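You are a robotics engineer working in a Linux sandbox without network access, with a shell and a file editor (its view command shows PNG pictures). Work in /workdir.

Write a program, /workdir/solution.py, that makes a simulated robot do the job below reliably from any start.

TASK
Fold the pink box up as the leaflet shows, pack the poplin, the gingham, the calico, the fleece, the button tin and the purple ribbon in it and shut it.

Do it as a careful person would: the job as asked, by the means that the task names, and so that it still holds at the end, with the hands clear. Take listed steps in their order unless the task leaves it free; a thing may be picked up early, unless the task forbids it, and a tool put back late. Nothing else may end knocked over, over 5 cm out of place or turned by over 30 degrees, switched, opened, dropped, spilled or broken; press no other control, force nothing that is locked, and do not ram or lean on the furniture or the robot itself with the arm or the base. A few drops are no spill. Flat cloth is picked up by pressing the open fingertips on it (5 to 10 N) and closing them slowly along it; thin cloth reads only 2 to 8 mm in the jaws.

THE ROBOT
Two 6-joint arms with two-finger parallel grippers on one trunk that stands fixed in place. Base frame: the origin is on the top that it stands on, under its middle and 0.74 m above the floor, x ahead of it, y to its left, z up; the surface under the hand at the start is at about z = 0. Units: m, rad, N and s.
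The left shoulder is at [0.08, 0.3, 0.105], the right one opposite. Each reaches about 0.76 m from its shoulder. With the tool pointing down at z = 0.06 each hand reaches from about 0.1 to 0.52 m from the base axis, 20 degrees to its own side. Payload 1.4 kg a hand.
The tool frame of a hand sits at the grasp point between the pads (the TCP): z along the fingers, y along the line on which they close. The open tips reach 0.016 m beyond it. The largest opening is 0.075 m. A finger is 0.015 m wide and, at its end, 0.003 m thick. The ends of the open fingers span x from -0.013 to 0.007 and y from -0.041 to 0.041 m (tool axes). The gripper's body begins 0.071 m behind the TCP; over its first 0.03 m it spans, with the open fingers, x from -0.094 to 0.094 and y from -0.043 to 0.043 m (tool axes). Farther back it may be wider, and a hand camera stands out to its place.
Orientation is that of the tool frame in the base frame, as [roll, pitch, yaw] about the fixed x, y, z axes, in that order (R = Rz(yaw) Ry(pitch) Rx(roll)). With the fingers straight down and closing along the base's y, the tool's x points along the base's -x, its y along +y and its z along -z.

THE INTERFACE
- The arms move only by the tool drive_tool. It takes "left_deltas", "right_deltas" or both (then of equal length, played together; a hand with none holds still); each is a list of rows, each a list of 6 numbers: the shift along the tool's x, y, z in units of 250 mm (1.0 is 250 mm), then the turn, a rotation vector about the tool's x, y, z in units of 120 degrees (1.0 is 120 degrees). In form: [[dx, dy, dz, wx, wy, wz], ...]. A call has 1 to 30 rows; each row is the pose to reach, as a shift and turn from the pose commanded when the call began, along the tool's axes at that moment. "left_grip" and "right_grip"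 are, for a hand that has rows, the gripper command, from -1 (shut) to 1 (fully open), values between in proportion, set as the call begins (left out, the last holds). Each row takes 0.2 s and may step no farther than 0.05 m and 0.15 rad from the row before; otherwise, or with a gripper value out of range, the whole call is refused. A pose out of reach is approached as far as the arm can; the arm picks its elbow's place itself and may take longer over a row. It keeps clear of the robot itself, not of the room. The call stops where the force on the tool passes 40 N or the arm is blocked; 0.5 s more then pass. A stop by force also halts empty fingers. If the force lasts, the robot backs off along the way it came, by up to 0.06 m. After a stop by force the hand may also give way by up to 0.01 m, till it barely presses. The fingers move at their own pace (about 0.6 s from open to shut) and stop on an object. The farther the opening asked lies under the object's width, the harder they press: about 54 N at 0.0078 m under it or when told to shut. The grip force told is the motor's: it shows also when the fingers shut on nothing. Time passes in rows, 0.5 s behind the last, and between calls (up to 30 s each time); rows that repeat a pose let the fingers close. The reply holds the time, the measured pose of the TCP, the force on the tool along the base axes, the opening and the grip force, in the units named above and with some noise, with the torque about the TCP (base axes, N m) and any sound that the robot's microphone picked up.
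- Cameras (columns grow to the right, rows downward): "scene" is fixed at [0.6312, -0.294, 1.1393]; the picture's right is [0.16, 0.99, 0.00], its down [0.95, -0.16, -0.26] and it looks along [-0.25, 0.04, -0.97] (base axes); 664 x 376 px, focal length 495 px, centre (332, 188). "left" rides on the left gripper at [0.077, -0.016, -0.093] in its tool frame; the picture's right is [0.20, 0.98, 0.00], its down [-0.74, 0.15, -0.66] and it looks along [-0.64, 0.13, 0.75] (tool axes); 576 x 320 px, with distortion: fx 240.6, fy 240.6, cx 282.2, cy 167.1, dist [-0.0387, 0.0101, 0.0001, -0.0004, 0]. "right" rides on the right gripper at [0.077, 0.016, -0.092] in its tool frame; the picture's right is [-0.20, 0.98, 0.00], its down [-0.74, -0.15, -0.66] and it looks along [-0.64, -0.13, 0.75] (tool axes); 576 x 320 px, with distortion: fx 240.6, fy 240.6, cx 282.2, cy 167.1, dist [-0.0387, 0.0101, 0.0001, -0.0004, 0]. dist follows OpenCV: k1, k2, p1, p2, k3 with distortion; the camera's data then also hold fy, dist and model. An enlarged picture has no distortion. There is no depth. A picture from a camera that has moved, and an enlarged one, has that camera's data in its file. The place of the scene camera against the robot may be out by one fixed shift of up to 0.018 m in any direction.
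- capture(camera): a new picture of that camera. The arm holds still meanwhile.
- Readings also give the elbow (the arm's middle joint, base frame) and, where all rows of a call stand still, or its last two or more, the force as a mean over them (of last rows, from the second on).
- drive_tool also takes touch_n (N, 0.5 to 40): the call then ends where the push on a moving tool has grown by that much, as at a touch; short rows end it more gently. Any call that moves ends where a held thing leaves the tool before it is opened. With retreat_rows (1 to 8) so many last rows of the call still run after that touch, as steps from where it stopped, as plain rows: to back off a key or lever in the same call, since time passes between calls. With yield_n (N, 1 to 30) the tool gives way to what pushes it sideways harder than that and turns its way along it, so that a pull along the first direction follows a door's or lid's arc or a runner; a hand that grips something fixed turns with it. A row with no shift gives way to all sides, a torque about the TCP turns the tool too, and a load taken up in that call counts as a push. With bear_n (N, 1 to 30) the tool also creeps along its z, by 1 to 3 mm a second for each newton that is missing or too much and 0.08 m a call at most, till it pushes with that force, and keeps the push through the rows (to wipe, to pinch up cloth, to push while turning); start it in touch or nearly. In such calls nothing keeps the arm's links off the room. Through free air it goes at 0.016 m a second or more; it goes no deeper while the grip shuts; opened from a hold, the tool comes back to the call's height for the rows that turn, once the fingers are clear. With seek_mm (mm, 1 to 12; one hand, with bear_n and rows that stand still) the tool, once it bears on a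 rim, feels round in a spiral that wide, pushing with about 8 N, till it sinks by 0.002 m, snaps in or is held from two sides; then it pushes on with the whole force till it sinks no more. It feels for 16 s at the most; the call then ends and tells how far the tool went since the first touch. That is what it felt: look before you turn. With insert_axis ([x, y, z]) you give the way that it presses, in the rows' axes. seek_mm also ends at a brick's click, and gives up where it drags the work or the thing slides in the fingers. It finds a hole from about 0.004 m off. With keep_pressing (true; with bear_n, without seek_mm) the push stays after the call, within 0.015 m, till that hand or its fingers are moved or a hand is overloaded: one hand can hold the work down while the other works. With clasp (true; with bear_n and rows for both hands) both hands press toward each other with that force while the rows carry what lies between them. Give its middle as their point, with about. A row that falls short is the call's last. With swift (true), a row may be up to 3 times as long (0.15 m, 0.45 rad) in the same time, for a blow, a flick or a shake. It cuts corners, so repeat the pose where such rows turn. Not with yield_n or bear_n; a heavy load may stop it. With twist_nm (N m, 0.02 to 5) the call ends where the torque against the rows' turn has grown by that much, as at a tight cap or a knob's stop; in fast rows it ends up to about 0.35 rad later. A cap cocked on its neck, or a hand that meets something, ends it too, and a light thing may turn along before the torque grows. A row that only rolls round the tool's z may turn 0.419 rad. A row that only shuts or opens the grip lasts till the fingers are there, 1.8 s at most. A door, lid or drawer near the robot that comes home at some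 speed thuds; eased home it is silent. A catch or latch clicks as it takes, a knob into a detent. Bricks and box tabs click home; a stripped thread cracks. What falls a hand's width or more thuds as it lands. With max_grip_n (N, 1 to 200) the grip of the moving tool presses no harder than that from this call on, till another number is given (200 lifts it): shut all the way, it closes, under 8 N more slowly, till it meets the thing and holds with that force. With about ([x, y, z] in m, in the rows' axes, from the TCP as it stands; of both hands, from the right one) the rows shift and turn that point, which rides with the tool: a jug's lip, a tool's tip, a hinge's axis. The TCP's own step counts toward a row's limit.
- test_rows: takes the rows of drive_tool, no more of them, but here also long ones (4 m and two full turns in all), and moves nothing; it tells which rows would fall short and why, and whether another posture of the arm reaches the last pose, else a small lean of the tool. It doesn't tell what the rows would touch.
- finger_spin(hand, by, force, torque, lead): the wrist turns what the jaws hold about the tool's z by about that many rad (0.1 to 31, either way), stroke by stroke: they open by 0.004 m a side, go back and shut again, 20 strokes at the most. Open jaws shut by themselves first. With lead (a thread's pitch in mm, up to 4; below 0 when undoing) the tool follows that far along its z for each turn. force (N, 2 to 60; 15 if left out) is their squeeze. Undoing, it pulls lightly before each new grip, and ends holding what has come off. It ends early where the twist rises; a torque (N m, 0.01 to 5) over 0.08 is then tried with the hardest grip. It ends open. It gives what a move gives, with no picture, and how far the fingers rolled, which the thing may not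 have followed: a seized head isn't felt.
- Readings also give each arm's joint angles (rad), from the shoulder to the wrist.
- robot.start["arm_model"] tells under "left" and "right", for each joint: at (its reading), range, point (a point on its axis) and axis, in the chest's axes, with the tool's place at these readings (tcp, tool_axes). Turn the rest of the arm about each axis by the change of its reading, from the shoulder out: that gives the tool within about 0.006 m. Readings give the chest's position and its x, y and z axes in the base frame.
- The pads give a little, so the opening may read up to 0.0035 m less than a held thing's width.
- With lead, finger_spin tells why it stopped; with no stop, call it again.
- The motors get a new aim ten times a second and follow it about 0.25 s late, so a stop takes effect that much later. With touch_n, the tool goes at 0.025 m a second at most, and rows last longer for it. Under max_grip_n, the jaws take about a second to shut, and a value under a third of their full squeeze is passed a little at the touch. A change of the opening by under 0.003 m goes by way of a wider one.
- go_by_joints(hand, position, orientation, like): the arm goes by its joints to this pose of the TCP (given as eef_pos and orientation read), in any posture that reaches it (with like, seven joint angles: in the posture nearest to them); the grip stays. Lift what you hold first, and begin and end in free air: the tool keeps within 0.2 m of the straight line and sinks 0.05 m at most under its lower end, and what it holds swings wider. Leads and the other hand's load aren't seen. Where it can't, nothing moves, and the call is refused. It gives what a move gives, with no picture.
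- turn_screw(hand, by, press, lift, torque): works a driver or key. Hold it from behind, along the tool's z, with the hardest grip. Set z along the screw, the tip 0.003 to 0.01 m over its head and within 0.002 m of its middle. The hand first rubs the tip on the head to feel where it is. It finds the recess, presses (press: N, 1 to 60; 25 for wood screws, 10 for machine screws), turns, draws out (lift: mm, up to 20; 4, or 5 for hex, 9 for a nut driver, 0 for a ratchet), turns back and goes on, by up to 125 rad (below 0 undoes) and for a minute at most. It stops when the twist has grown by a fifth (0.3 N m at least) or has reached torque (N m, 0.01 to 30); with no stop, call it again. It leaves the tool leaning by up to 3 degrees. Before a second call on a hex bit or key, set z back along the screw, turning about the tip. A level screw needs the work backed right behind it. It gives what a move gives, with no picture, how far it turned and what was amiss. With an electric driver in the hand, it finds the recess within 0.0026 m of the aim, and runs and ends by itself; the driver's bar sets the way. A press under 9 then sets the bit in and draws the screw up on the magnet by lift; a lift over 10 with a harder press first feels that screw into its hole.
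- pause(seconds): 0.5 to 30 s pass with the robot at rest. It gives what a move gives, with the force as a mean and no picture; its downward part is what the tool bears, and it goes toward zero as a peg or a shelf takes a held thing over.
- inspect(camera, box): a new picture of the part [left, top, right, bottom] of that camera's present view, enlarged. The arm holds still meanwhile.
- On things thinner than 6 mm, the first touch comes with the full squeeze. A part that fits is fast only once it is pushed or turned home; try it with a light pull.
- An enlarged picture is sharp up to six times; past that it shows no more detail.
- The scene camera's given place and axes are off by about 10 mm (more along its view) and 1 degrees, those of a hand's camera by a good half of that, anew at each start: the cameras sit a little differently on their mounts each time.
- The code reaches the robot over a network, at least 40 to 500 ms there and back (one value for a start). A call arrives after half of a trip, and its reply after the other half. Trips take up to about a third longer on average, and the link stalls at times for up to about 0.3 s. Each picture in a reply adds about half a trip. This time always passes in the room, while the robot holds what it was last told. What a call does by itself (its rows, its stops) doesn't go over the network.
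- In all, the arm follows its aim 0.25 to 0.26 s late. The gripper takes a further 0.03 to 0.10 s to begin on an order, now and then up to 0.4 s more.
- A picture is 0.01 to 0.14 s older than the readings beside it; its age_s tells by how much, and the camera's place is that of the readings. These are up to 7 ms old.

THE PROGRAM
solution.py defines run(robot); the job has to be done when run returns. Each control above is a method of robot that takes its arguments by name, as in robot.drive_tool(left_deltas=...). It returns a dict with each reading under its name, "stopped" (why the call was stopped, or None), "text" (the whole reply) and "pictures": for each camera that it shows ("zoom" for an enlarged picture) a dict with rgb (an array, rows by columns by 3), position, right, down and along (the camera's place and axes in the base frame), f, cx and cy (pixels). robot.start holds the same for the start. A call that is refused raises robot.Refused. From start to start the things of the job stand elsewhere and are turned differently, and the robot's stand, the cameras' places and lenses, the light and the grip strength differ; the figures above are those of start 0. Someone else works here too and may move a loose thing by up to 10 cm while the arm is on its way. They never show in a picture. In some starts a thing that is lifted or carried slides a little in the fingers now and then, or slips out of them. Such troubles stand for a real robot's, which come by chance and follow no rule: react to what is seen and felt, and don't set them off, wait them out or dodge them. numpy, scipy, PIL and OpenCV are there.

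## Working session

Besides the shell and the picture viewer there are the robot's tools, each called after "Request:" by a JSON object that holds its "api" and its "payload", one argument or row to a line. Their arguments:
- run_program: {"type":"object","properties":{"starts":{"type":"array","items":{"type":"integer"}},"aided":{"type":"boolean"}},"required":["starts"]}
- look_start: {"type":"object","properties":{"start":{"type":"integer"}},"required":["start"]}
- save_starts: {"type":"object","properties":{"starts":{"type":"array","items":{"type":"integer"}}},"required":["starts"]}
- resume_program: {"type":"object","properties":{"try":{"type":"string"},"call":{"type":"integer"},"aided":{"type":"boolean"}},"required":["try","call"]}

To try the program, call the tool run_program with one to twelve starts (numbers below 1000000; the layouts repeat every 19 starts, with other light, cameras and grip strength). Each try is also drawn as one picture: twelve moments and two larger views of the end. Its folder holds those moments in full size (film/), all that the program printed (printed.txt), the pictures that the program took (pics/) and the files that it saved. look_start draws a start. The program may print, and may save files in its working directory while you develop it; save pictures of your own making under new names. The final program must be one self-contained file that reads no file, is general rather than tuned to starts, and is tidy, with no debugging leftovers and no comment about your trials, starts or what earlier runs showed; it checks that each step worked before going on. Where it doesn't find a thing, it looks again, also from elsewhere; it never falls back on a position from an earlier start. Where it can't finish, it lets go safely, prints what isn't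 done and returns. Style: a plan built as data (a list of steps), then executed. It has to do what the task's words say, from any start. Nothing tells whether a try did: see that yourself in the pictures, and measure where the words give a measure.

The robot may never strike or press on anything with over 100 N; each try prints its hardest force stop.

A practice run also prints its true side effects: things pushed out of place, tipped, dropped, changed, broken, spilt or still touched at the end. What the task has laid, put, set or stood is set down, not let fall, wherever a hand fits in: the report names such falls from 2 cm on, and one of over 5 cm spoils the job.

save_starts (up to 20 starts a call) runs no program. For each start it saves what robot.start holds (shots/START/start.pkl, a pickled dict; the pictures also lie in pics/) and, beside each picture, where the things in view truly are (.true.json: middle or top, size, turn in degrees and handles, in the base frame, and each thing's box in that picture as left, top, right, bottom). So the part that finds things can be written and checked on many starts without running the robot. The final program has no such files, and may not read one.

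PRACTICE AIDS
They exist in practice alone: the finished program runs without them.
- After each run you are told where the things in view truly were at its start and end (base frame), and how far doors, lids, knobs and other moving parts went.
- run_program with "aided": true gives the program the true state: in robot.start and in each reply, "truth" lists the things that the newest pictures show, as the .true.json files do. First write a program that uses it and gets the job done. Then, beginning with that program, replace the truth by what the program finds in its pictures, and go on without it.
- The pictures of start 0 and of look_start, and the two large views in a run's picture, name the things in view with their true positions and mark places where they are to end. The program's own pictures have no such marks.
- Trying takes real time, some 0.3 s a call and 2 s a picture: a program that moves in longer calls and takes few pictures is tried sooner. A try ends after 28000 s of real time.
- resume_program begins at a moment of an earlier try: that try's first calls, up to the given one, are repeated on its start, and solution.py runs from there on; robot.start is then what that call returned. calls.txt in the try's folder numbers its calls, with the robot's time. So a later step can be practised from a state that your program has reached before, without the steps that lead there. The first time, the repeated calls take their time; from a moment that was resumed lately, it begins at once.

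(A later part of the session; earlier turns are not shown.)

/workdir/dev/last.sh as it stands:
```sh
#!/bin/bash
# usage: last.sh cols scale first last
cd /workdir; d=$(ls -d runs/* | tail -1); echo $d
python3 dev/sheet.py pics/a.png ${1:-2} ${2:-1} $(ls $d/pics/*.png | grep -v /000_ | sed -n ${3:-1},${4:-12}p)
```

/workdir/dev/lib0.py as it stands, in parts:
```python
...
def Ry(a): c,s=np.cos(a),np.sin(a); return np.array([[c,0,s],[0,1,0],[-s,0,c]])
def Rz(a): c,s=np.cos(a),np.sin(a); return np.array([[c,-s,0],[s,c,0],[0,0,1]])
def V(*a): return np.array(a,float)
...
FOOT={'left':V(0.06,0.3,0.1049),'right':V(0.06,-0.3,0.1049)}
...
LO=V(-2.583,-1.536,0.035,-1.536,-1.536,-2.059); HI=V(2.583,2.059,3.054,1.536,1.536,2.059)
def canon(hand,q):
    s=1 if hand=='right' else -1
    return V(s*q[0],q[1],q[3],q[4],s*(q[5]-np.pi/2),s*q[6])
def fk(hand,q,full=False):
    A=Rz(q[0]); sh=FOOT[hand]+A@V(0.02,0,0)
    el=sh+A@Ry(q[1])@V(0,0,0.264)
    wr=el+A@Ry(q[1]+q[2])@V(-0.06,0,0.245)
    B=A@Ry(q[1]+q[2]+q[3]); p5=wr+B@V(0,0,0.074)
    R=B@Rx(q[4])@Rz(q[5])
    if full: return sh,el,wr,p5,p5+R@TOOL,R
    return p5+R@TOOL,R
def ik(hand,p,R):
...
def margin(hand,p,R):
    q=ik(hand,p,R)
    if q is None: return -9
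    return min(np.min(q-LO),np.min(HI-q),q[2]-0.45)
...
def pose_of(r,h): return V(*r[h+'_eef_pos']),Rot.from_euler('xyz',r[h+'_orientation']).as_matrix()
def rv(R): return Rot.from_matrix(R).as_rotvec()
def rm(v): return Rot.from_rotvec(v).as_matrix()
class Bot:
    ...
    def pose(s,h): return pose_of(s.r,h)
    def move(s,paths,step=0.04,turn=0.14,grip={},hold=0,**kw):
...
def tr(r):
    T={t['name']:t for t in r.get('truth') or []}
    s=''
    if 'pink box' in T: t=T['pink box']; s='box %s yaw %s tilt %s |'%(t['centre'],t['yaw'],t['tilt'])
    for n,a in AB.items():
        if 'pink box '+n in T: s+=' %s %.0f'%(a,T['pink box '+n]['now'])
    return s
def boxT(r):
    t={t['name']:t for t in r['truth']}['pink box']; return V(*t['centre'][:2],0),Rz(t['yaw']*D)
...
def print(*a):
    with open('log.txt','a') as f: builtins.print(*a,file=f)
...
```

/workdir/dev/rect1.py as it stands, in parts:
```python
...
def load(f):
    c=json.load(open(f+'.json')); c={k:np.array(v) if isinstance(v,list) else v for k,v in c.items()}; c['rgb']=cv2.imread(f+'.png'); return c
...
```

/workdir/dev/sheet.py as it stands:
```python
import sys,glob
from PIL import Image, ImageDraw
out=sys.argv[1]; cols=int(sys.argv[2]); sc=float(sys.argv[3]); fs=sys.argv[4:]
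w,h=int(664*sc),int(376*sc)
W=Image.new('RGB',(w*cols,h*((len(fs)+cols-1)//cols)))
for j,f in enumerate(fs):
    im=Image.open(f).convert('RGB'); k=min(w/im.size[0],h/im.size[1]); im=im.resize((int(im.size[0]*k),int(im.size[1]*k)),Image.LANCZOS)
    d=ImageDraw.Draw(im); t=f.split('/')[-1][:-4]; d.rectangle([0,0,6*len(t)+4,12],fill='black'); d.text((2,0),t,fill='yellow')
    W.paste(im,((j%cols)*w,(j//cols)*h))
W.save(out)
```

```bash
cd /workdir; d=$(ls -d runs/* | tail -1); cat $d/log.txt; dev/last.sh 3 0.75
```

```text
box [0.39, -0.293, 0.002] yaw 80.0 tilt 0 | LS 0 RS 0 BW 0 FW 0 LFE 0 RFE 0 WT -0 IW -0
box [0.424, -0.31, 0.002] yaw 81.0 tilt 0 | LS 0 RS 0 BW 0 FW -0 LBE 0 LFE 0 WT -0 IW -0
[np.float64(0.21), np.float64(0.46), np.float64(0.65), np.float64(0.71), np.float64(0.65)]
 r tip [ 448.1 -454.1   71.2] err [ -6.7 -31.8  65.9] F [0.6, -1.4, 0.6]
box [0.424, -0.31, 0.002] yaw 81.0 tilt 0 | LS 0 BW 0 FW -0 LBE 0 LFE 0 WT -0 IW -0
 r tip [ 447.1 -456.1   70.8] err [ -7.  -29.2  61.5] F [1.45, -1.25, 0.12]
box [0.424, -0.31, 0.002] yaw 81.0 tilt 0 | LS 0 BW 0 FW -0 LBE 0 LFE 0 WT -0 IW -0 LW 0 0.0
 r tip [ 447.  -456.1   70.9] err [ -7.1 -29.2  61.6] F [0.76, -0.43, 0.14]
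40 box [0.424, -0.31, 0.002] yaw 81.0 tilt 0 | LS 0 BW 0 FW -0 LBE 0 LFE 0 WT -0 IW -0 LW 0 0.0 [-0.01, 0.0, 0.04]
  open box [0.424, -0.31, 0.002] yaw 81.0 tilt 0 | LS 0 BW 0 FW -0 LBE 0 LFE 0 WT -0 IW -0 LW 0
  5s box [0.424, -0.31, 0.002] yaw 81.0 tilt 0 | LS 0 BW 0 FW -0 LBE 0 LFE 0 WT -0 IW -0 LW 0
 r tip [ 448.5 -455.8   75.3] err [ -6.  -32.1  63.5] F [0.84, -0.45, -0.11]
60 box [0.424, -0.31, 0.002] yaw 81.0 tilt 0 | LS 0 BW 0 FW -0 LBE 0 LFE 0 WT -0 IW -0 LW 0 0.0 [-0.02, 0.01, -0.02]
  open box [0.424, -0.31, 0.002] yaw 81.0 tilt 0 | LS 0 BW 0 FW -0 LBE 0 LFE 0 WT -0 IW -0 LW 0
  5s box [0.424, -0.31, 0.002] yaw 81.0 tilt 0 | LS 0 BW 0 FW -0 LBE 0 LFE 0 WT -0 IW -0 LW 0
 r tip [ 448.8 -448.4   75.7] err [ -6.7 -30.7  62.2] F [2.41, -0.66, 0.82]
90 box [0.424, -0.31, 0.002] yaw 81.0 tilt 0 | LS 0 BW 0 FW -0 LBE 0 LFE 0 WT -0 IW -0 LW 0 0.0 [0.04, -0.01, 0.02]
  open box [0.424, -0.31, 0.002] yaw 81.0 tilt 0 | LS 0 BW 0 FW -0 LBE 0 LFE 0 WT -0 IW -0 LW 0
  5s box [0.424, -0.31, 0.002] yaw 81.0 tilt 0 | LS 0 BW 0 FW -0 LBE 0 LFE 0 WT -0 IW -0 LW 0
 r tip [ 450.1 -444.7   78.6] err [ -6.1 -31.   65.8] F [0.69, 0.13, 0.04]
110 box [0.424, -0.31, 0.002] yaw 81.0 tilt 0 | LS 0 BW 0 FW -0 LBE 0 LFE 0 WT -0 IW -0 LW 0 0.0 [0.0, -0.02, 0.02]
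  open box [0.424, -0.31, 0.002] yaw 81.0 tilt 0 | LS 0 BW 0 FW -0 LBE 0 LFE 0 WT -0 IW -0 LW 0
  5s box [0.424, -0.31, 0.002] yaw 81.0 tilt 0 | LS 0 BW 0 FW -0 LBE 0 LFE 0 WT -0 IW -0 LW 0
 r tip [ 450.7 -440.8   74.4] err [ -6.  -30.6  63.7] F [-0.15, -0.06, 0.5]
130 box [0.424, -0.31, 0.002] yaw 81.0 tilt 0 | LS 0 BW 0 FW -0 LBE 0 LFE 0 WT -0 IW -0 LW 0 0.0 [0.01, 0.02, 0.03]
  open box [0.424, -0.31, 0.002] yaw 81.0 tilt 0 | LS 0 BW 0 FW -0 LBE 0 LFE 0 WT -0 IW -0 LW 0
  5s box [0.424, -0.31, 0.002] yaw 81.0 tilt 0 | LS 0 BW 0 FW -0 LBE 0 LFE 0 WT -0 IW -0 LW 0
 r tip [ 451.3 -440.2   71.7] err [ -5.8 -32.2  63.3] F [1.06, 0.19, 0.59]
145 box [0.424, -0.31, 0.002] yaw 81.0 tilt 0 | LS 0 BW 0 FW -0 LBE 0 LFE 0 WT -0 IW -0 LW 0 0.0 [0.02, 0.01, 0.05]
  open box [0.424, -0.31, 0.002] yaw 81.0 tilt 0 | LS 0 BW 0 FW -0 LBE 0 LFE 0 WT -0 IW -0 LW 0
  5s box [0.424, -0.31, 0.002] yaw 81.0 tilt 0 | LS 0 BW 0 FW -0 LBE 0 LFE 0 WT -0 IW -0 LW 0
box [0.424, -0.31, 0.002] yaw 81.0 tilt 0 | LS 0 BW 0 FW -0 LBE 0 LFE 0 WT -0 IW -0 LW 0
  30s box [0.424, -0.31, 0.002] yaw 81.0 tilt 0 | LS 0 BW 0 FW -0 LBE 0 LFE 0 WT -0 IW -0 LW 0
runs/014_start4
```

View /workdir/pics/a.png

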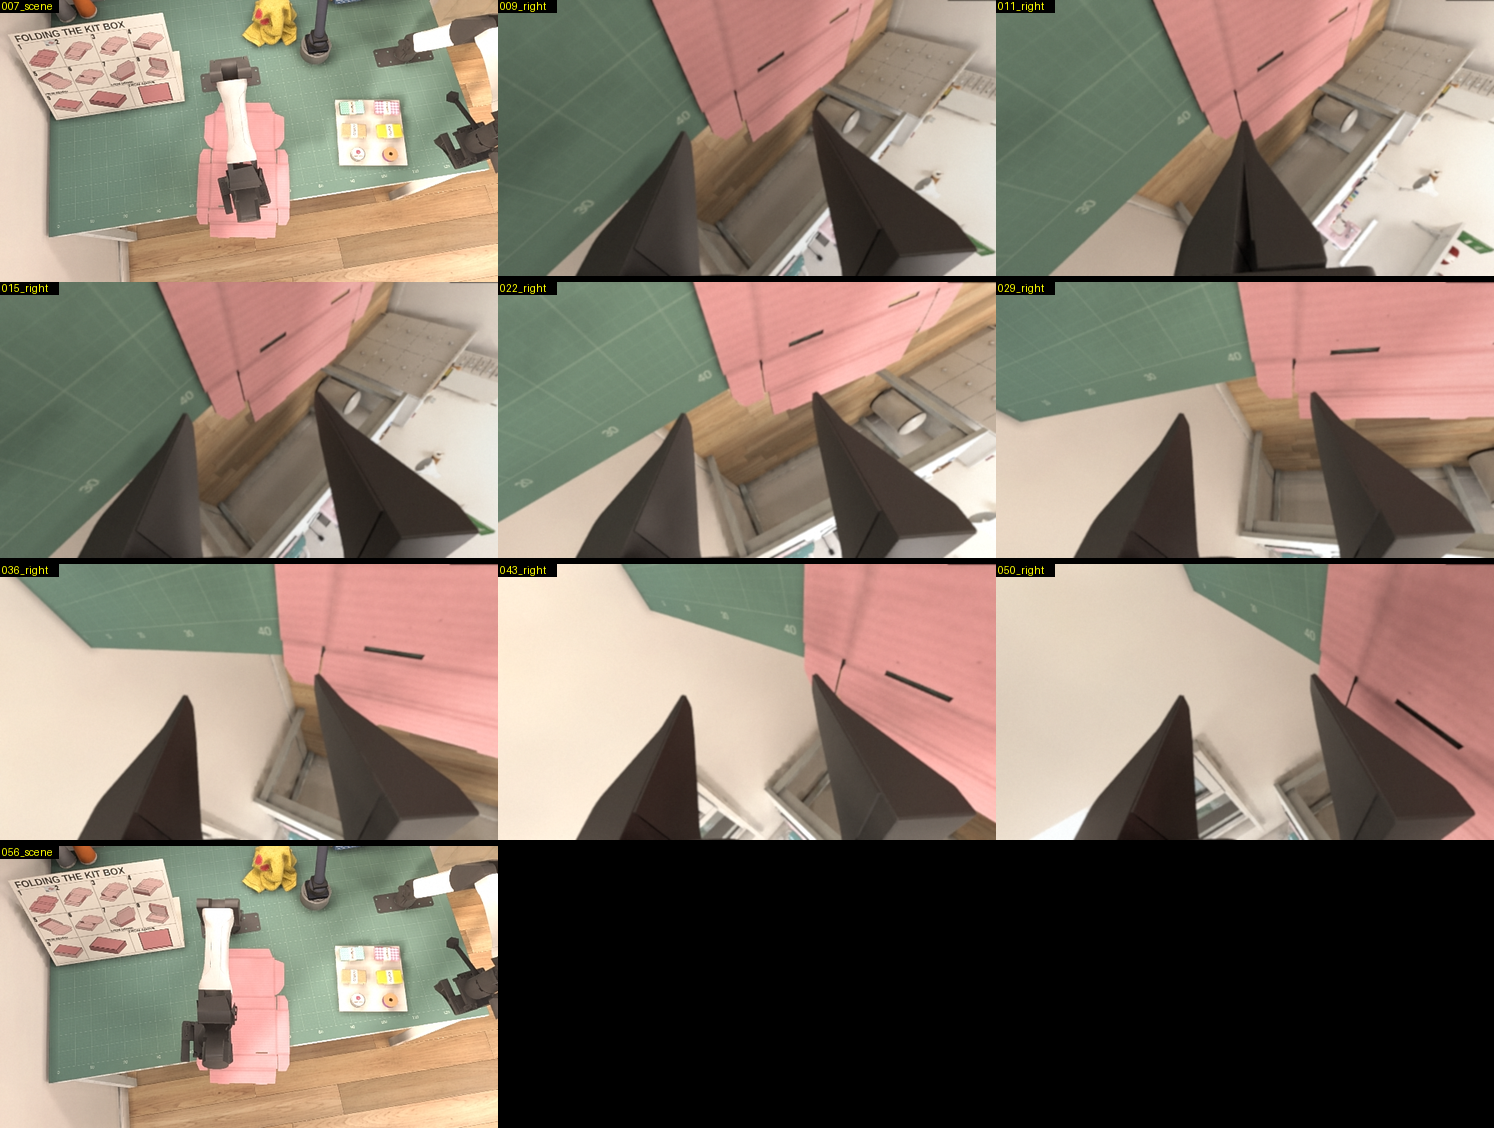

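```bash
cd /workdir; d=$(ls -d runs/* | tail -1); head -12 $d/calls.txt | cut -c1-200; python3 -c "
import pickle,numpy as np
np.set_printoptions(precision=4,suppress=True)
R=pickle.load(open('$d/rec.pkl','rb'))
for c,r in R[:5]: print(c['right'][0],r['right_eef_pos'],r['stopped'])
print(R[1][1]['text']); print([k for k in R[1][1]])
"
```

```text
1 1.8 s drive_tool
2 7.1 s drive_tool
3 8.4 s drive_tool
4 12.2 s drive_tool
5 12.4 s capture
6 15.1 s drive_tool
7 15.3 s capture
8 17.0 s drive_tool
9 17.1 s capture
10 19.8 s drive_tool
11 22.0 s drive_tool
12 22.1 s capture
[ 0.2186 -0.2242  0.046 ] [0.2188, -0.2244, 0.0468] None
[ 0.421 -0.32   0.066] [0.4206, -0.3178, 0.0625] None
[ 0.3408 -0.2843  0.046 ] [0.3408, -0.2853, 0.0484] None
[ 0.421 -0.32   0.066] [0.4205, -0.3188, 0.0635] None
[ 0.4497 -0.4336  0.0154] [0.4431, -0.4638, 0.0829] None
clock: 7.1
left_eef_pos: [0.3973, 0.2961, 0.1137]
left_orientation: [-3.132, -0.023, 3.138]
left_force: [0.1, 1.0, -0.5]
left_torque: [-0.03, 0.0, 0.01]
left_finger_gap: 0.0749
left_grasp_force: 0.0
left_joint angles: [0.007, 0.45, 0.0, 1.319, 1.395, 1.562, 0.003]
left_elbow: [0.1949, 0.2989, 0.343]
right_eef_pos: [0.4206, -0.3178, 0.0625]
right_orientation: [3.133, -0.009, -3.066]
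right_force: [-0.6, 0.2, -0.6]
right_torque: [0.02, -0.05, -0.02]
right_finger_gap: 0.0749
right_grasp_force: 0.0
right_joint angles: [-0.04, 0.543, 0.0, 1.382, 1.227, 1.562, -0.113]
right_elbow: [0.216, -0.3061, 0.331]
right joints allow a turn about the tool's z of: [2.269, -1.92]
chest position: [0.0001, 0.0001, 0.1052]
chest axes: [[1.0, 0.0, 0.0], [0.0, 1.0, 0.0], [0.0, 0.0, 1.0]]
['stopped', 'text', 'clock', 'left_eef_pos', 'left_orientation', 'left_force', 'left_torque', 'left_finger_gap', 'left_grasp_force', 'left_joint angles', 'left_elbow', 'right_eef_pos', 'right_orientation', 'right_force', 'right_torque', 'right_finger_gap', 'right_grasp_force', 'right_joint angles', 'right_elbow', "right joints allow a turn about the tool's z of", 'chest position', 'chest axes', 'truth', 'pictures']
```

```bash
cd /workdir; d=$(ls -d runs/* | tail -1); python3 -c "
import pickle,numpy as np
R=pickle.load(open('$d/rec.pkl','rb'))
print([l for l in R[4][1]['text'].split('\n') if not l.startswith('left')])
"; cat $d/printed.txt; grep -h -i -E "short|reach|near" -r runs/*/printed.txt runs/*/log.txt | cut -c1-300 | head -20
```

```text
['clock: 15.1', 'right_eef_pos: [0.4431, -0.4638, 0.0829]', 'right_orientation: [2.403, 0.162, 2.838]', 'right_force: [0.6, -1.4, 0.6]', 'right_torque: [-0.01, 0.02, 0.03]', 'right_finger_gap: 0.0749', 'right_grasp_force: 0.1', 'right_joint angles: [-0.641, 0.88, 0.0, 0.885, 1.525, 0.831, -0.457]', 'right_elbow: [0.2388, -0.4342, 0.273]', 'right hand out of reach, approached as far as the arm can: row 10 (row 10: joint 4 at its end (1 is at the shoulder); short by 0.011 m and 0.14 rad)', "right joints allow a turn about the tool's z of: [2.618, -1.571]", 'chest position: [0.0001, 0.0001, 0.1052]', 'chest axes: [[1.0, 0.0, 0.0], [0.0, 1.0, 0.0],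 [0.0, 0.0, 1.0]]']
right hand would fall short: row 2 (row 2: the arm would meet the robot's body; short by 0.033 m and 0.0 rad; no clear posture reaches the last pose from here; it does with the tool turned by [-0.367, 0.367, 0.0] rad about the base axes)
STOPPED stopped in row 14 (left hand): the arm was blocked (arm near the other arm); the commanded pose is now the measured one
```

```bash
cd /workdir; python3 - <<'EOF'
import pickle
s=pickle.load(open('shots/3/start.pkl','rb'))
for k,v in s['pictures'].items(): print(k,{a:(b if a!='rgb' else b.shape) for a,b in v.items()})
s=pickle.load(open('shots/7/start.pkl','rb'))
for k,v in s['pictures'].items(): print(k,{a:(b if a!='rgb' else b.shape) for a,b in v.items()})
EOF
cat > dev/lib1.py <<'EOF'
def jrows(h,a,b,step=0.045,turn=0.14):
    qa,qb=ik(h,*a),ik(h,*b)
    for n in range(1,80):
        P=[fk(h,qa+(qb-qa)*i/n) for i in range(n+1)]
        if all(np.linalg.norm(P[i][0]-P[i+1][0])<step and np.linalg.norm(rv(P[i][1].T@P[i+1][1]))<turn for i in range(n)): break
    return P[1:]
_mv2=Bot.move
def _move2(s,paths,*a,**k):
    for h,v in paths.items():
        m=min(margin(h,*p) for p in v)
        if m<0: print('MARGIN',h,m)
    r=_mv2(s,paths,*a,**k)
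    for l in r['text'].split('\n'):
        if 'out of reach' in l:
            print(l[:200])
            for h in paths: s.cmd[h]=s.pose(h)
    return r
Bot.move=_move2
HULL=np.array([[0,.041,.016],[0,-.041,.016],[.094,.043,-.07],[.094,-.043,-.07],[-.094,.043,-.05],[-.094,-.043,-.05],[.11,0,-.09]])
def low(p,R): return (p+HULL@R.T)[:,2].min()
EOF
cat > dev/e7.py <<'EOF'
def run(robot):
    b=Bot(robot); c,B=boxT(b.r); rng=np.random.default_rng(0); out=[]
    pts=np.array([[s*x,y,0] for s in(1,-1) for x,y in((96,-155),(0,-155),(140,-110),(141,0),(140,110),(129,190),(80,275),(0,275))])*1e-3@B.T+c
    for h,N in (('right',44),('left',26)):
        pic=robot.start['pictures'][h]; p,R=pose_of(robot.start,h)
        t=R.T@(pic['position']-p); M=R.T@np.c_[pic['right'],pic['down'],pic['along']]
        Q=[]
        while len(Q)<N:
            q=rng.uniform(LO+.08,HI-.08); q[0]=rng.uniform(-1.5,1.2); q[4]=rng.uniform(-1,1); p,R=fk(h,q)
            if q[2]<0.55 or low(p,R)<0.04 or p[2]>0.2 or p[0]<0.23 or p[0]>0.56 or R[2,2]>-0.5 or p[1]>0.1 or p[1]<-0.55: continue
            if (p+HULL@R.T)[:,0].min()<0.2: continue
            if p[1]>-0.2 and low(p,R)<0.06: continue
            X=(pts-p-R@t)@R@M
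            if np.mean((X[:,2]>0)&(abs(X[:,0])<1.1*X[:,2])&(X[:,1]>-.65*X[:,2])&(X[:,1]<.25*X[:,2]))<0.5: continue
            Q.append(q)
        home=b.cmd[h]
        while Q:
            q0=ik(h,*b.cmd[h]); q=Q.pop(int(np.argmin([np.abs(x-q0).sum() for x in Q])))
            P=jrows(h,b.cmd[h],fk(h,q))
            if min(low(*x) for x in P)<0.035: continue
            b.move({h:P},step=0.05,turn=0.15,hold=1)
            r=robot.capture(camera=h); out.append((h,r,b.cmd[h]))
        q=ik(h,*home); q[0]=-0.8 if h=='right' else 0
        b.move({h:jrows(h,b.cmd[h],fk(h,q))},step=0.05,turn=0.15)
    print(tr(b.r),len(out))
    pickle.dump((c,B,out),open('cal.pkl','wb'))
EOF
cat dev/lib0.py dev/lib1.py dev/e7.py > solution.py
```

```text
scene {'position': array([ 0.7073, -0.3719,  1.1196]), 'right': array([0.0902, 0.9959, 0.    ]), 'down': array([ 0.9341, -0.0846, -0.3469]), 'along': array([-0.3455,  0.0313, -0.9379]), 'f': 516.5, 'cx': 332.0, 'cy': 188.0, 'age_s': 0.018, 'rgb': (376, 664, 3)}
right {'position': array([ 0.3222, -0.2811,  0.2155]), 'right': array([ 0.1989,  0.98  , -0.0034]), 'down': array([ 0.7575, -0.1515,  0.635 ]), 'along': array([ 0.6219, -0.1289, -0.7725]), 'f': 240.6, 'cx': 282.2, 'cy': 167.1, 'fy': 240.6, 'dist': array([-0.0387,  0.0101,  0.0001, -0.0004,  0.    ]), 'model': 'radial', 'age_s': 0.038, 'rgb': (320, 576, 3)}
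left {'position': array([0.3232, 0.2817, 0.2108]), 'right': array([-2.038e-01,  9.790e-01, -9.000e-04]), 'down': array([0.749 , 0.1565, 0.6439]), 'along': array([ 0.6305,  0.1305, -0.7651]), 'f': 240.6, 'cx': 282.2, 'cy': 167.1, 'fy': 240.6, 'dist': array([-0.0387,  0.0101,  0.0001, -0.0004,  0.    ]), 'model': 'radial', 'age_s': 0.041, 'rgb': (320, 576, 3)}
scene {'position': array([ 0.6243, -0.2577,  1.1613]), 'right': array([0.0536, 0.9986, 0.    ]), 'down': array([ 0.9651, -0.0518, -0.2566]), 'along': array([-0.2562,  0.0138, -0.9665]), 'f': 505.3, 'cx': 332.0, 'cy': 188.0, 'age_s': 0.08, 'rgb': (376, 664, 3)}
right {'position': array([ 0.3207, -0.2812,  0.2187]), 'right': array([ 0.2019,  0.9794, -0.0026]), 'down': array([ 0.7631, -0.1556,  0.6273]), 'along': array([ 0.614 , -0.1286, -0.7788]), 'f': 240.6, 'cx': 282.2, 'cy': 167.1, 'fy': 240.6, 'dist': array([-0.0387,  0.0101,  0.0001, -0.0004,  0.    ]), 'model': 'radial', 'age_s': 0.04, 'rgb': (320, 576, 3)}
left {'position': array([0.3225, 0.2815, 0.2087]), 'right': array([-0.202 ,  0.9794,  0.0015]), 'down': array([0.7516, 0.154 , 0.6414]), 'along': array([ 0.628 ,  0.1307, -0.7672]), 'f': 240.6, 'cx': 282.2, 'cy': 167.1, 'fy': 240.6, 'dist': array([-0.0387,  0.0101,  0.0001, -0.0004,  0.    ]), 'model': 'radial', 'age_s': 0.046, 'rgb': (320, 576, 3)}
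```

Request:
{"api": "run_program", "payload": {
  "starts": [2,12,15],
  "aided": true
}}

```text
start 2: the program ran to its end; ended at 166 s after 143 calls; force stops 0; side effects: none; picture: runs/015_start2/film.png
truly, at the start (base frame, m): pink box middle [0.333, -0.275, 0.002], turned -151.0 degrees; poplin middle [0.353, 0.139, 0.016], turned -77.0 degrees; pink box inside top [0.334, -0.276, 0.003], turned -151.0 degrees; gingham middle [0.372, 0.029, 0.016], turned -82.0 degrees; calico middle [0.276, 0.125, 0.016], turned -83.0 degrees; fleece middle [0.295, 0.015, 0.016], turned -78.0 degrees; button tin middle [0.2, 0.105, 0.017], turned -80.0 degrees; purple ribbon middle [0.218, 0.007, 0.017], turned -80.0 degrees; pink box back wall middle [0.376, -0.355, 0.002], turned to -0.0 degrees (shut 90.0, open 0.0); pink box left back ear middle [0.482, -0.297, 0.002], turned to 0.0 degrees (shut 90.0, open 0.0); pink box left side middle [0.439, -0.217, 0.002], turned to 0.0 degrees (shut 90.0, open 0.0); pink box lid middle [0.417, -0.43, 0.002], turned to 0.0 degrees (shut 90.0, open 0.0); pink box left lid wing middle [0.516, -0.379, 0.002], turned to 0.0 degrees (shut 90.0, open 0.0); pink box front wall middle [0.289, -0.194, 0.002], turned to -0.0 degrees (shut 90.0, open 0.0); pink box left front ear middle [0.395, -0.136, 0.002], turned to 0.0 degrees (shut 90.0, open 0.0); pink box wall top middle [0.278, -0.174, 0.002], turned to -0.0 degrees (shut 90.0, open 0.0)
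truly, at the end (base frame, m): pink box middle [0.333, -0.275, 0.002], turned -151.0 degrees; poplin middle [0.353, 0.139, 0.016], turned -77.0 degrees; pink box inside top [0.334, -0.276, 0.003], turned -151.0 degrees; gingham middle [0.372, 0.029, 0.016], turned -82.0 degrees; calico middle [0.276, 0.125, 0.016], turned -83.0 degrees; fleece middle [0.295, 0.015, 0.016], turned -78.0 degrees; button tin middle [0.2, 0.105, 0.017], turned -80.0 degrees; purple ribbon middle [0.218, 0.007, 0.017], turned -80.0 degrees; pink box right lid wing middle [0.321, -0.486, 0.002], turned to 0.0 degrees (shut 90.0, open 0.0); pink box right back ear middle [0.27, -0.412, 0.002], turned to 0.0 degrees (shut 90.0, open 0.0); pink box lid middle [0.417, -0.43, 0.002], turned to 0.0 degrees (shut 90.0, open 0.0); pink box lid flap middle [0.456, -0.502, 0.002], turned to 0.0 degrees (shut 90.0, open 0.0); pink box back wall middle [0.376, -0.355, 0.002], turned to -0.0 degrees (shut 90.0, open 0.0); pink box right side middle [0.226, -0.333, 0.002], turned to 0.0 degrees (shut 90.0, open 0.0); goods board middle [0.286, 0.07, 0.004], turned -80.0 degrees; pink box left lid wing middle [0.516, -0.379, 0.002], turned to 0.0 degrees (shut 90.0, open 0.0)
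truly, parts that move: pink box back wall turns from 90 (shut) to 0 (open) degrees: -0 at the start, -0 to -0 on the way, -0 at the end; pink box left back ear turns from 90 (shut) to 0 (open) degrees: 0 at the start, 0 to 0 on the way, 0 at the end; pink box left side turns from 90 (shut) to 0 (open) degrees: 0 at the start, 0 to 0 on the way, 0 at the end; pink box lid turns from 90 (shut) to 0 (open) degrees: 0 at the start, 0 to 0 on the way, 0 at the end; pink box left lid wing turns from 90 (shut) to 0 (open) degrees: 0 at the start, 0 to 0 on the way, 0 at the end; pink box front wall turns from 90 (shut) to 0 (open) degrees: -0 at the start, -0 to -0 on the way, -0 at the end; pink box left front ear turns from 90 (shut) to 0 (open) degrees: 0 at the start, 0 to 0 on the way, 0 at the end; pink box wall top turns from 90 (shut) to 0 (open) degrees: -0 at the start, -0 to -0 on the way, -0 at the end

start 12: the program ran to its end; ended at 164 s after 142 calls; force stops 0; side effects: none; picture: runs/015_start12/film.png
truly, at the start (base frame, m): pink box middle [0.339, -0.307, 0.002], turned 81.0 degrees; poplin middle [0.307, -0.052, 0.016], turned -152.0 degrees; pink box inside top [0.337, -0.307, 0.003], turned 81.0 degrees; gingham middle [0.205, -0.098, 0.016], turned -157.0 degrees; calico middle [0.275, 0.018, 0.016], turned -158.0 degrees; fleece middle [0.173, -0.027, 0.016], turned -153.0 degrees; button tin middle [0.237, 0.087, 0.017], turned -155.0 degrees; purple ribbon middle [0.146, 0.045, 0.017], turned -155.0 degrees; pink box front wall middle [0.429, -0.322, 0.002], turned to -0.0 degrees (shut 90.0, open 0.0); pink box wall top middle [0.452, -0.325, 0.002], turned to -0.0 degrees (shut 90.0, open 0.0); pink box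 inner wall middle [0.474, -0.329, 0.002], turned to 0.0 degrees (shut 90.0, open 0.0); pink box right front ear middle [0.45, -0.203, 0.002], turned to 0.0 degrees (shut 90.0, open 0.0); pink box right side middle [0.359, -0.187, 0.002], turned to 0.0 degrees (shut 90.0, open 0.0); pink box left front ear middle [0.411, -0.441, 0.002], turned to 0.0 degrees (shut 90.0, open 0.0); pink box back wall middle [0.249, -0.292, 0.002], turned to -0.0 degrees (shut 90.0, open 0.0); pink box left side middle [0.32, -0.427, 0.002], turned to 0.0 degrees (shut 90.0, open 0.0)
truly, at the end (base frame, m): pink box middle [0.339, -0.307, 0.002], turned 81.0 degrees; poplin middle [0.307, -0.052, 0.016], turned -152.0 degrees; pink box inside top [0.337, -0.307, 0.003], turned 81.0 degrees; gingham middle [0.205, -0.098, 0.016], turned -157.0 degrees; calico middle [0.275, 0.018, 0.016], turned -158.0 degrees; fleece middle [0.173, -0.027, 0.016], turned -153.0 degrees; button tin middle [0.237, 0.087, 0.017], turned -155.0 degrees; purple ribbon middle [0.146, 0.045, 0.017], turned -155.0 degrees; pink box left side middle [0.32, -0.427, 0.002], turned to 0.0 degrees (shut 90.0, open 0.0); pink box left back ear middle [0.23, -0.412, 0.002], turned to 0.0 degrees (shut 90.0, open 0.0); pink box left front ear middle [0.411, -0.441, 0.002], turned to 0.0 degrees (shut 90.0, open 0.0); pink box left lid wing middle [0.144, -0.388, 0.002], turned to 0.0 degrees (shut 90.0, open 0.0); pink box back wall middle [0.249, -0.292, 0.002], turned to -0.0 degrees (shut 90.0, open 0.0); pink box front wall middle [0.429, -0.322, 0.002], turned to -0.0 degrees (shut 90.0, open 0.0); pink box wall top middle [0.452, -0.325, 0.002], turned to -0.0 degrees (shut 90.0, open 0.0); leaflet middle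 [0.032, -0.67, 0.133], turned 99.0 degrees
truly, parts that move: pink box front wall turns from 90 (shut) to 0 (open) degrees: -0 at the start, -0 to -0 on the way, -0 at the end; pink box wall top turns from 90 (shut) to 0 (open) degrees: -0 at the start, -0 to -0 on the way, -0 at the end; pink box inner wall turns from 90 (shut) to 0 (open) degrees: 0 at the start, 0 to 0 on the way, 0 at the end; pink box right front ear turns from 90 (shut) to 0 (open) degrees: 0 at the start, 0 to 0 on the way, 0 at the end; pink box right side turns from 90 (shut) to 0 (open) degrees: 0 at the start, 0 to 0 on the way, 0 at the end; pink box left front ear turns from 90 (shut) to 0 (open) degrees: 0 at the start, 0 to 0 on the way, 0 at the end; pink box back wall turns from 90 (shut) to 0 (open) degrees: -0 at the start, -0 to -0 on the way, -0 at the end; pink box left side turns from 90 (shut) to 0 (open) degrees: 0 at the start, 0 to 0 on the way, 0 at the end

start 15: the program ran to its end; ended at 150 s after 142 calls; force stops 0; side effects: none; picture: runs/015_start15/film.png
truly, at the start (base frame, m): pink box middle [0.313, -0.298, 0.002], turned 84.0 degrees; poplin middle [0.279, 0.215, 0.016], turned -35.0 degrees; gingham middle [0.367, 0.146, 0.016], turned -40.0 degrees; calico middle [0.231, 0.153, 0.016], turned -41.0 degrees; fleece middle [0.32, 0.084, 0.016], turned -36.0 degrees; button tin middle [0.189, 0.087, 0.017], turned -38.0 degrees; purple ribbon middle [0.268, 0.026, 0.017], turned -38.0 degrees; pink box front wall middle [0.404, -0.308, 0.002], turned to -0.0 degrees (shut 90.0, open 0.0); pink box wall top middle [0.426, -0.311, 0.002], turned to -0.0 degrees (shut 90.0, open 0.0); pink box inner wall middle [0.448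, -0.313, 0.002], turned to 0.0 degrees (shut 90.0, open 0.0); pink box right front ear middle [0.418, -0.188, 0.002], turned to 0.0 degrees (shut 90.0, open 0.0); pink box left front ear middle [0.391, -0.429, 0.002], turned to 0.0 degrees (shut 90.0, open 0.0); pink box right side middle [0.326, -0.178, 0.002], turned to 0.0 degrees (shut 90.0, open 0.0); pink box left side middle [0.299, -0.418, 0.002], turned to 0.0 degrees (shut 90.0, open 0.0); pink box back wall middle [0.222, -0.288, 0.002], turned to -0.0 degrees (shut 90.0, open 0.0); pink box right back ear middle [0.236, -0.168, 0.002], turned to 0.0 degrees (shut 90.0, open 0.0)
truly, at the end (base frame, m): pink box middle [0.313, -0.298, 0.002], turned 84.0 degrees; poplin middle [0.279, 0.215, 0.016], turned -35.0 degrees; pink box inside top [0.311, -0.298, 0.003], turned 84.0 degrees; gingham middle [0.367, 0.146, 0.016], turned -40.0 degrees; calico middle [0.231, 0.153, 0.016], turned -41.0 degrees; fleece middle [0.32, 0.084, 0.016], turned -36.0 degrees; button tin middle [0.189, 0.087, 0.017], turned -38.0 degrees; purple ribbon middle [0.268, 0.026, 0.017], turned -38.0 degrees; pink box left side middle [0.299, -0.418, 0.002], turned to 0.0 degrees (shut 90.0, open 0.0); pink box left front ear middle [0.391, -0.429, 0.002], turned to 0.0 degrees (shut 90.0, open 0.0); pink box left back ear middle [0.209, -0.408, 0.002], turned to 0.0 degrees (shut 90.0, open 0.0); goods board middle [0.276, 0.119, 0.004], turned -38.0 degrees; leaflet middle [0.068, -0.662, 0.133], turned 90.0 degrees; pink box left lid wing middle [0.122, -0.389, 0.002], turned to 0.0 degrees (shut 90.0, open 0.0); pink box front wall middle [0.404, -0.308, 0.002], turned to -0.0 degrees (shut 90.0, open 0.0); pink box back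 wall middle [0.222, -0.288, 0.002], turned to -0.0 degrees (shut 90.0, open 0.0)
truly, parts that move: pink box front wall turns from 90 (shut) to 0 (open) degrees: -0 at the start, -0 to -0 on the way, -0 at the end; pink box wall top turns from 90 (shut) to 0 (open) degrees: -0 at the start, -0 to -0 on the way, -0 at the end; pink box inner wall turns from 90 (shut) to 0 (open) degrees: 0 at the start, 0 to 0 on the way, 0 at the end; pink box right front ear turns from 90 (shut) to 0 (open) degrees: 0 at the start, 0 to 0 on the way, 0 at the end; pink box left front ear turns from 90 (shut) to 0 (open) degrees: 0 at the start, 0 to 0 on the way, 0 at the end; pink box right side turns from 90 (shut) to 0 (open) degrees: 0 at the start, 0 to 0 on the way, 0 at the end; pink box left side turns from 90 (shut) to 0 (open) degrees: 0 at the start, 0 to 0 on the way, 0 at the end; pink box back wall turns from 90 (shut) to 0 (open) degrees: -0 at the start, -0 to -0 on the way, -0 at the end
```

```bash
cd /workdir; for d in $(ls -d runs/* | tail -3); do cat $d/log.txt | cut -c1-200 | head; done; dev/last.sh 6 0.4 25 54
```

```text
box [0.339, -0.307, 0.002] yaw 81.0 tilt 0 | LS 0 BW -0 FW -0 LBE 0 LFE 0 WT -0 LW 0 70
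box [0.313, -0.298, 0.002] yaw 84.0 tilt 0 | LS 0 BW -0 FW -0 LBE 0 LFE 0 WT -0 LW 0 70
box [0.333, -0.275, 0.002] yaw -151.0 tilt 0 | RS 0 BW -0 RBE 0 LID 0 LW 0 RW 0 FL 0 70
runs/015_start2
```

View /workdir/pics/a.png

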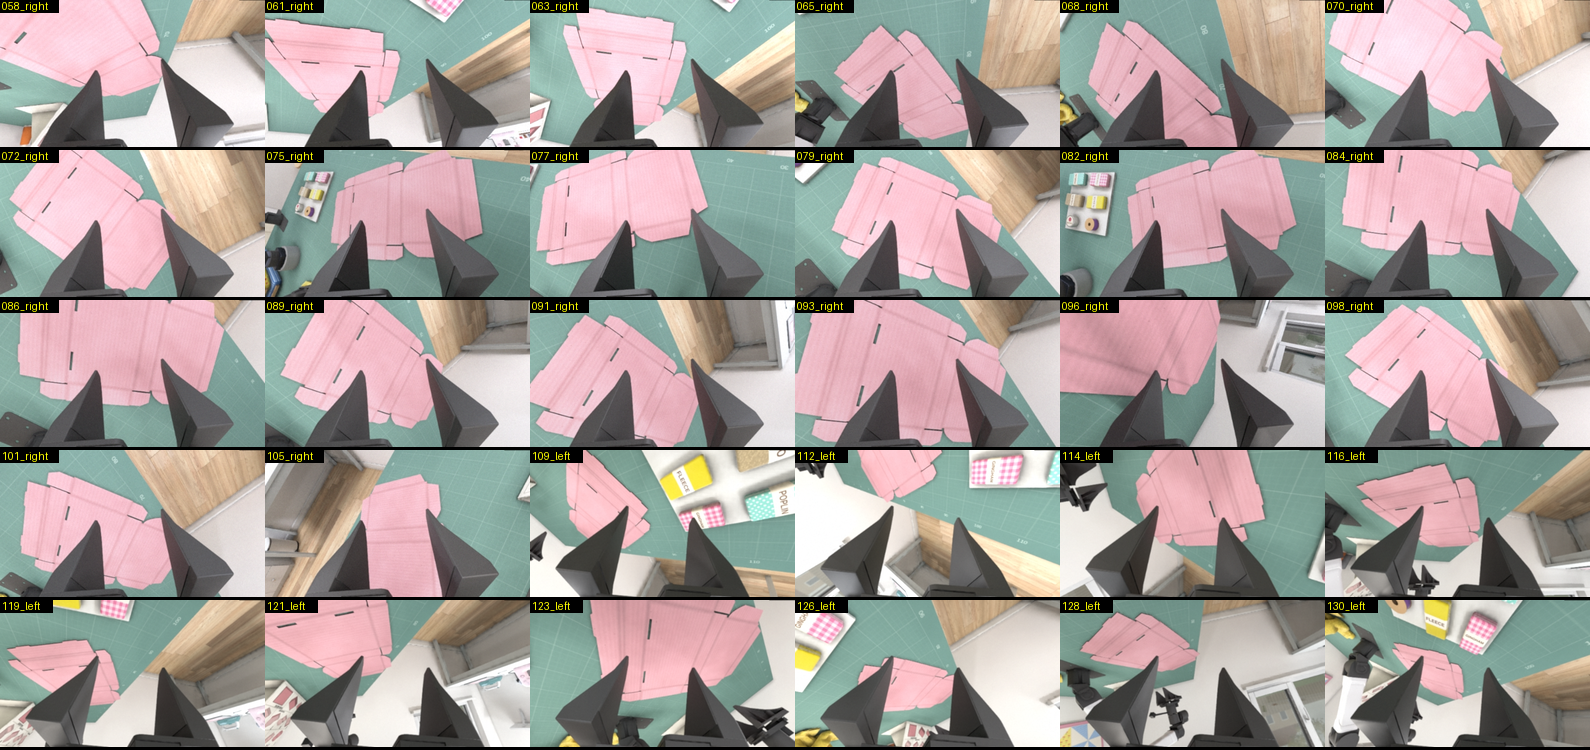

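```bash
cd /workdir; cat > dev/cal1.py <<'EOF'
import sys,builtins; exec(open('dev/lib0.py').read()); print=builtins.print
import cv2
from scipy.optimize import least_squares
from scipy.ndimage import map_coordinates
HALF=np.array([(0,-155),(39,-155),(39,-158),(74,-158),(74,-155),(96,-155),(99.5,-117.2),(99.5,-111),(103.7,-111),(105.8,-111),(105.8,-118),(129.6,-118),(139.8,-99),(139.8,-68.5),(141.5,-68.5),(141.5,68.5),(139.8,68.5),(139.8,96),(129.3,116),(105.8,116),(105.8,112),(98,112),(98,120),(110,125),(117,132),(123,141),(129,153),(129,227),(98,240),(98,246),(92.5,246),(80.5,277),(0,277)])*1e-3
def samples(H=HALF):
    P=[];N=[];I=[]
    for s in (1,-1):
        for i,(a,b) in enumerate(zip(H[:-1],H[1:])):
            L=np.linalg.norm(b-a)
            if L<0.008: continue
            n=max(2,int(L/0.005)); t=(b-a)/L
            for u in np.linspace(0.003,L-0.003,n):
                p=a+t*u; P.append((s*p[0],p[1],0)); N.append((s*t[1],-t[0],0)); I.append((i,u/L))
    return np.array(P),np.array(N),np.array(I)
SP,SN,SI=samples()
def proj(pic,X):
    z=np.maximum(X[...,2],1e-3); x,y=X[...,0]/z,X[...,1]/z
    if 'dist' in pic:
        k1,k2,p1,p2,k3=pic['dist']; r=x*x+y*y; g=1+k1*r+k2*r*r
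        x,y=x*g+2*p1*x*y+p2*(r+2*x*x),y*g+p1*(r+2*y*y)+2*p2*x*y
    return np.stack([pic['cx']+pic['f']*x-.5,pic['cy']+pic.get('fy',pic['f'])*y-.5],-1)
def campose(pic):
    u,_,vt=np.linalg.svd(np.c_[pic['right'],pic['down'],pic['along']]); return pic['position'],u@vt
def fitpic(pic,c,B):
    rgb=pic['rgb'].astype(np.float32); K=rgb[...,0]+rgb[...,2]-2*rgb[...,1]; S=rgb.sum(2)
    mask=(cv2.GaussianBlur(K/(S+30),(0,0),1)>0.05)&(rgb[...,0]>rgb[...,2])
    dark=cv2.dilate((cv2.blur(rgb.max(2),(5,5))<125).astype(np.uint8)&(cv2.blur(rgb.max(2)-rgb.min(2),(5,5))<14),np.ones((9,9),np.uint8))>0
    t,M=campose(pic); t=B.T@(t-c); M=B.T@M
    dist=cv2.distanceTransform(mask.astype(np.uint8),2,3)-cv2.distanceTransform((~mask).astype(np.uint8),2,3)
    def get(A,U): return map_coordinates(A,[U[...,1],U[...,0]],order=1,mode='nearest')
    def ins(U): return (U[...,0]>4)&(U[...,0]<571)&(U[...,1]>4)&(U[...,1]<315)&(get(dark.astype(float),U)<.5)
    best=None
    for a in np.arange(-8,8.1,1):
        for b in np.arange(-8,8.1,1):
            M1=M@rm(V(a,b,0)*D); U=proj(pic,(SP-t)@M1); ok=ins(U); e=np.where(ok,np.minimum(abs(get(dist,U)),12),7).mean()
            if best is None or e<best[0]: best=e,M1
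    M=best[1]
    for L in (14,10,6,4,4):
        top=(SN*(SP-t)).sum(1)>0; P=SP+np.outer(top,V(0,0,0.003))
        U=proj(pic,(P-t)@M); T=proj(pic,(P+1e-4*np.cross(V(0,0,1),SN)-t)@M)-U; n=np.c_[T[:,1],-T[:,0]]; n/=np.linalg.norm(n,axis=1)[:,None]+1e-12
        n*=np.sign((n*(proj(pic,(P+1e-4*SN-t)@M)-U)).sum(1))[:,None]
        o=np.arange(-L-1,L+1.1,.5); pr=get(cv2.GaussianBlur(K,(0,0),.8),U[:,None]+o[None,:,None]*n[:,None]); g=pr[:,:-4]-pr[:,4:]; o=o[2:-2]
        k=g.argmax(1); gm=g.max(1); w=np.maximum(g-.4*gm[:,None],0)*(abs(o[None]-o[k][:,None])<2.6); d=(w*o).sum(1)/(w.sum(1)+1e-9)
        Q=U+n*d[:,None]; ok=ins(U)&ins(Q)&(gm>20)&(abs(d)<L-1)&(((P-t)@M)[:,2]>0.03)
        if ok.sum()<30: return None
        def res(x): return ((proj(pic,(P[ok]-t-x[:3])@M@rm(x[3:]))-Q[ok])*n[ok]).sum(1)
        s=least_squares(res,np.zeros(6),loss='cauchy',f_scale=L/5); t=t+s.x[:3]; M=M@rm(s.x[3:])
    return dict(t=t,M=M,P=P[ok],Q=Q[ok],n=n[ok],N=SN[ok],I=SI[ok],e=np.median(abs(s.fun)),inl=np.mean(abs(s.fun)<1.5))
if __name__=='__main__':
    A={}
    for run in ('015_start2','015_start12','015_start15'):
        c,B,out=pickle.load(open(f'runs/{run}/cal.pkl','rb')); L=[]
        for h,r,cmd in out:
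            pic=r['pictures'][h]; f=fitpic(pic,c,B)
            if f: f.update(h=h,q=ik(h,*pose_of(r,h)),pose=pose_of(r,h),cmd=cmd,qr=canon(h,r[h+'_joint angles']),pic={k:v for k,v in pic.items() if k!='rgb'}); L.append(f)
        print(run,len(L),' '.join('%.1f/%d'%(f['e'],len(f['P'])) for f in L)); A[run]=(c,B,L)
    pickle.dump(A,open('dev/cal1.pkl','wb'))
EOF
time python3 dev/cal1.py
```

```text
Traceback (most recent call last):
  File "/workdir/dev/cal1.py", line 56, in <module>
    if f: f.update(h=h,q=ik(h,*pose_of(r,h)),pose=pose_of(r,h),cmd=cmd,qr=canon(h,r[h+'_joint angles']),pic={k:v for k,v in pic.items() if k!='rgb'}); L.append(f)
                               ~~~~~~~^^^^^
  File "<string>", line 40, in pose_of
KeyError: 'right_eef_pos'

real	0m0.757s
user	0m0.769s
sys	0m0.105s
```

```bash
cd /workdir; python3 -c "
import pickle
c,B,out=pickle.load(open('runs/015_start2/cal.pkl','rb')); print(out[0][1].keys(), out[0][1]['text'])"
sed -i "s|        for h,r,cmd in out:|        REC=pickle.load(open(f'runs/{run}/rec.pkl','rb'))\n        for h,r,cmd in out:\n            r={**[x for k,x in REC if np.allclose(k[h][0],cmd[0])][0],**r}|" dev/cal1.py; time python3 dev/cal1.py
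```

```text
dict_keys(['stopped', 'text', 'taken', 'truth', 'pictures']) taken
015_start2 70 0.1/119 0.1/115 0.1/127 0.1/136 0.2/174 0.1/154 0.1/131 0.1/165 0.1/132 0.1/124 0.1/131 0.1/174 0.1/106 0.1/142 0.1/121 0.1/128 0.1/100 0.1/95 0.1/150 0.1/175 0.1/136 0.1/140 0.1/134 0.1/100 0.1/121 0.1/188 0.1/210 0.1/182 0.1/121 0.1/161 0.1/159 0.1/200 0.1/185 0.1/202 0.1/191 0.1/157 0.1/122 0.1/176 0.1/161 0.1/131 0.1/87 0.1/182 0.1/177 0.1/87 0.1/183 0.1/136 0.1/156 0.1/220 0.1/198 0.1/144 0.1/148 0.1/148 0.1/220 0.1/210 0.1/155 0.1/204 0.1/154 0.1/133 0.1/162 0.1/157 0.1/157 0.1/176 0.1/212 0.1/236 0.1/152 0.1/193 0.1/226 0.1/116 0.1/163 0.1/201
015_start12 70 0.1/90 0.1/108 0.1/104 0.1/139 0.1/121 0.1/109 0.1/186 0.1/128 0.1/155 0.1/101 0.1/146 0.1/99 0.1/107 0.1/123 0.1/131 0.1/130 0.1/123 0.1/120 0.1/105 0.1/105 0.1/110 0.1/122 0.1/108 0.1/103 0.1/126 0.1/121 0.1/100 0.1/130 0.1/107 0.1/100 0.2/110 0.1/138 0.1/125 0.1/145 0.1/166 0.1/56 0.1/130 0.1/100 0.1/168 0.1/151 0.1/137 0.1/143 0.1/131 0.1/73 0.4/92 0.1/162 0.1/161 0.1/177 0.1/185 0.1/191 0.1/136 0.1/194 0.1/172 0.1/168 0.1/140 0.0/113 0.1/169 0.1/166 0.1/164 0.1/148 0.1/115 0.1/125 0.2/144 0.1/188 0.1/163 0.1/183 0.1/216 0.1/122 0.1/151 0.1/131
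015_start15 70 0.1/146 0.1/162 0.1/157 0.2/143 0.2/85 0.1/113 0.1/128 0.1/115 0.1/153 0.1/123 0.1/139 0.1/146 0.1/147 0.1/114 0.1/140 0.1/168 0.1/143 0.1/148 0.1/177 0.1/177 0.1/140 0.1/104 0.1/108 0.4/131 0.1/127 0.1/103 0.1/154 0.1/141 0.1/140 0.1/135 0.1/120 0.1/136 0.1/126 0.1/134 0.1/144 0.1/113 0.1/138 0.1/138 0.1/134 0.1/95 0.1/119 0.1/190 0.1/140 0.1/112 0.1/155 0.1/192 0.1/212 0.1/160 0.1/117 0.1/176 0.1/158 0.1/221 0.1/208 0.1/138 0.1/158 0.1/126 0.1/126 0.1/133 0.3/88 0.2/167 0.2/234 0.1/226 0.1/204 0.2/172 0.2/175 0.1/201 0.1/141 0.1/227 0.1/172 0.1/95
real	0m19.217s
user	0m19.246s
sys	0m0.160s
```

```bash
cd /workdir; cat > dev/cal2.py <<'EOF'
exec(open('dev/cal1.py').read().split("if __name__")[0])
A=pickle.load(open('dev/cal1.pkl','rb'))
def axes(h,q):
    sh,el,wr,p5,p,R=fk(h,q,True); a=Rz(q[0])[:,1]
    return [FOOT[h],sh,el,wr,p5,p],[V(0,0,1),a,a,a,(Rz(q[0])@Ry(q[1:4].sum()))[:,0],R[:,2]],R
def grav(h,q):
    O,Z,R=axes(h,q)
    ms=[(1,1.4,(O[1]+O[2])/2),(2,1.0,(O[2]+O[3])/2),(3,.45,O[4]),(4,.4,O[4]+(O[5]-0.1663*R[:,2]-O[4])),(5,.7,O[5]+R@V(0.008,0,-0.09))]
    return np.array([sum(Z[j]@np.cross(c-O[j],V(0,0,-9.81*m)) for k,m,c in ms if k>=j) for j in range(6)])
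if __name__=='__main__':
  for run,(c,B,L) in A.items():
    for h in ('right','left'):
        F=[f for f in L if f['h']==h and f['e']<0.25 and len(f['P'])>90]
        print(run,h,'fk vs pose',np.abs([f['q']-f['qr'] for f in F]).max(0))
EOF
python3 dev/cal2.py
```

```text
015_start2 right fk vs pose [0.0015 0.0025 0.0042 0.0031 0.0021 0.003 ]
015_start2 left fk vs pose [0.0012 0.0037 0.0061 0.0057 0.0017 0.0027]
015_start12 right fk vs pose [0.0019 0.0024 0.0025 0.0036 0.0019 0.0023]
015_start12 left fk vs pose [0.0015 0.006  0.0109 0.0094 0.002  0.0029]
015_start15 right fk vs pose [0.0024 0.0032 0.0024 0.0038 0.0029 0.0034]
015_start15 left fk vs pose [0.0017 0.0029 0.0074 0.0049 0.0024 0.0029]
```

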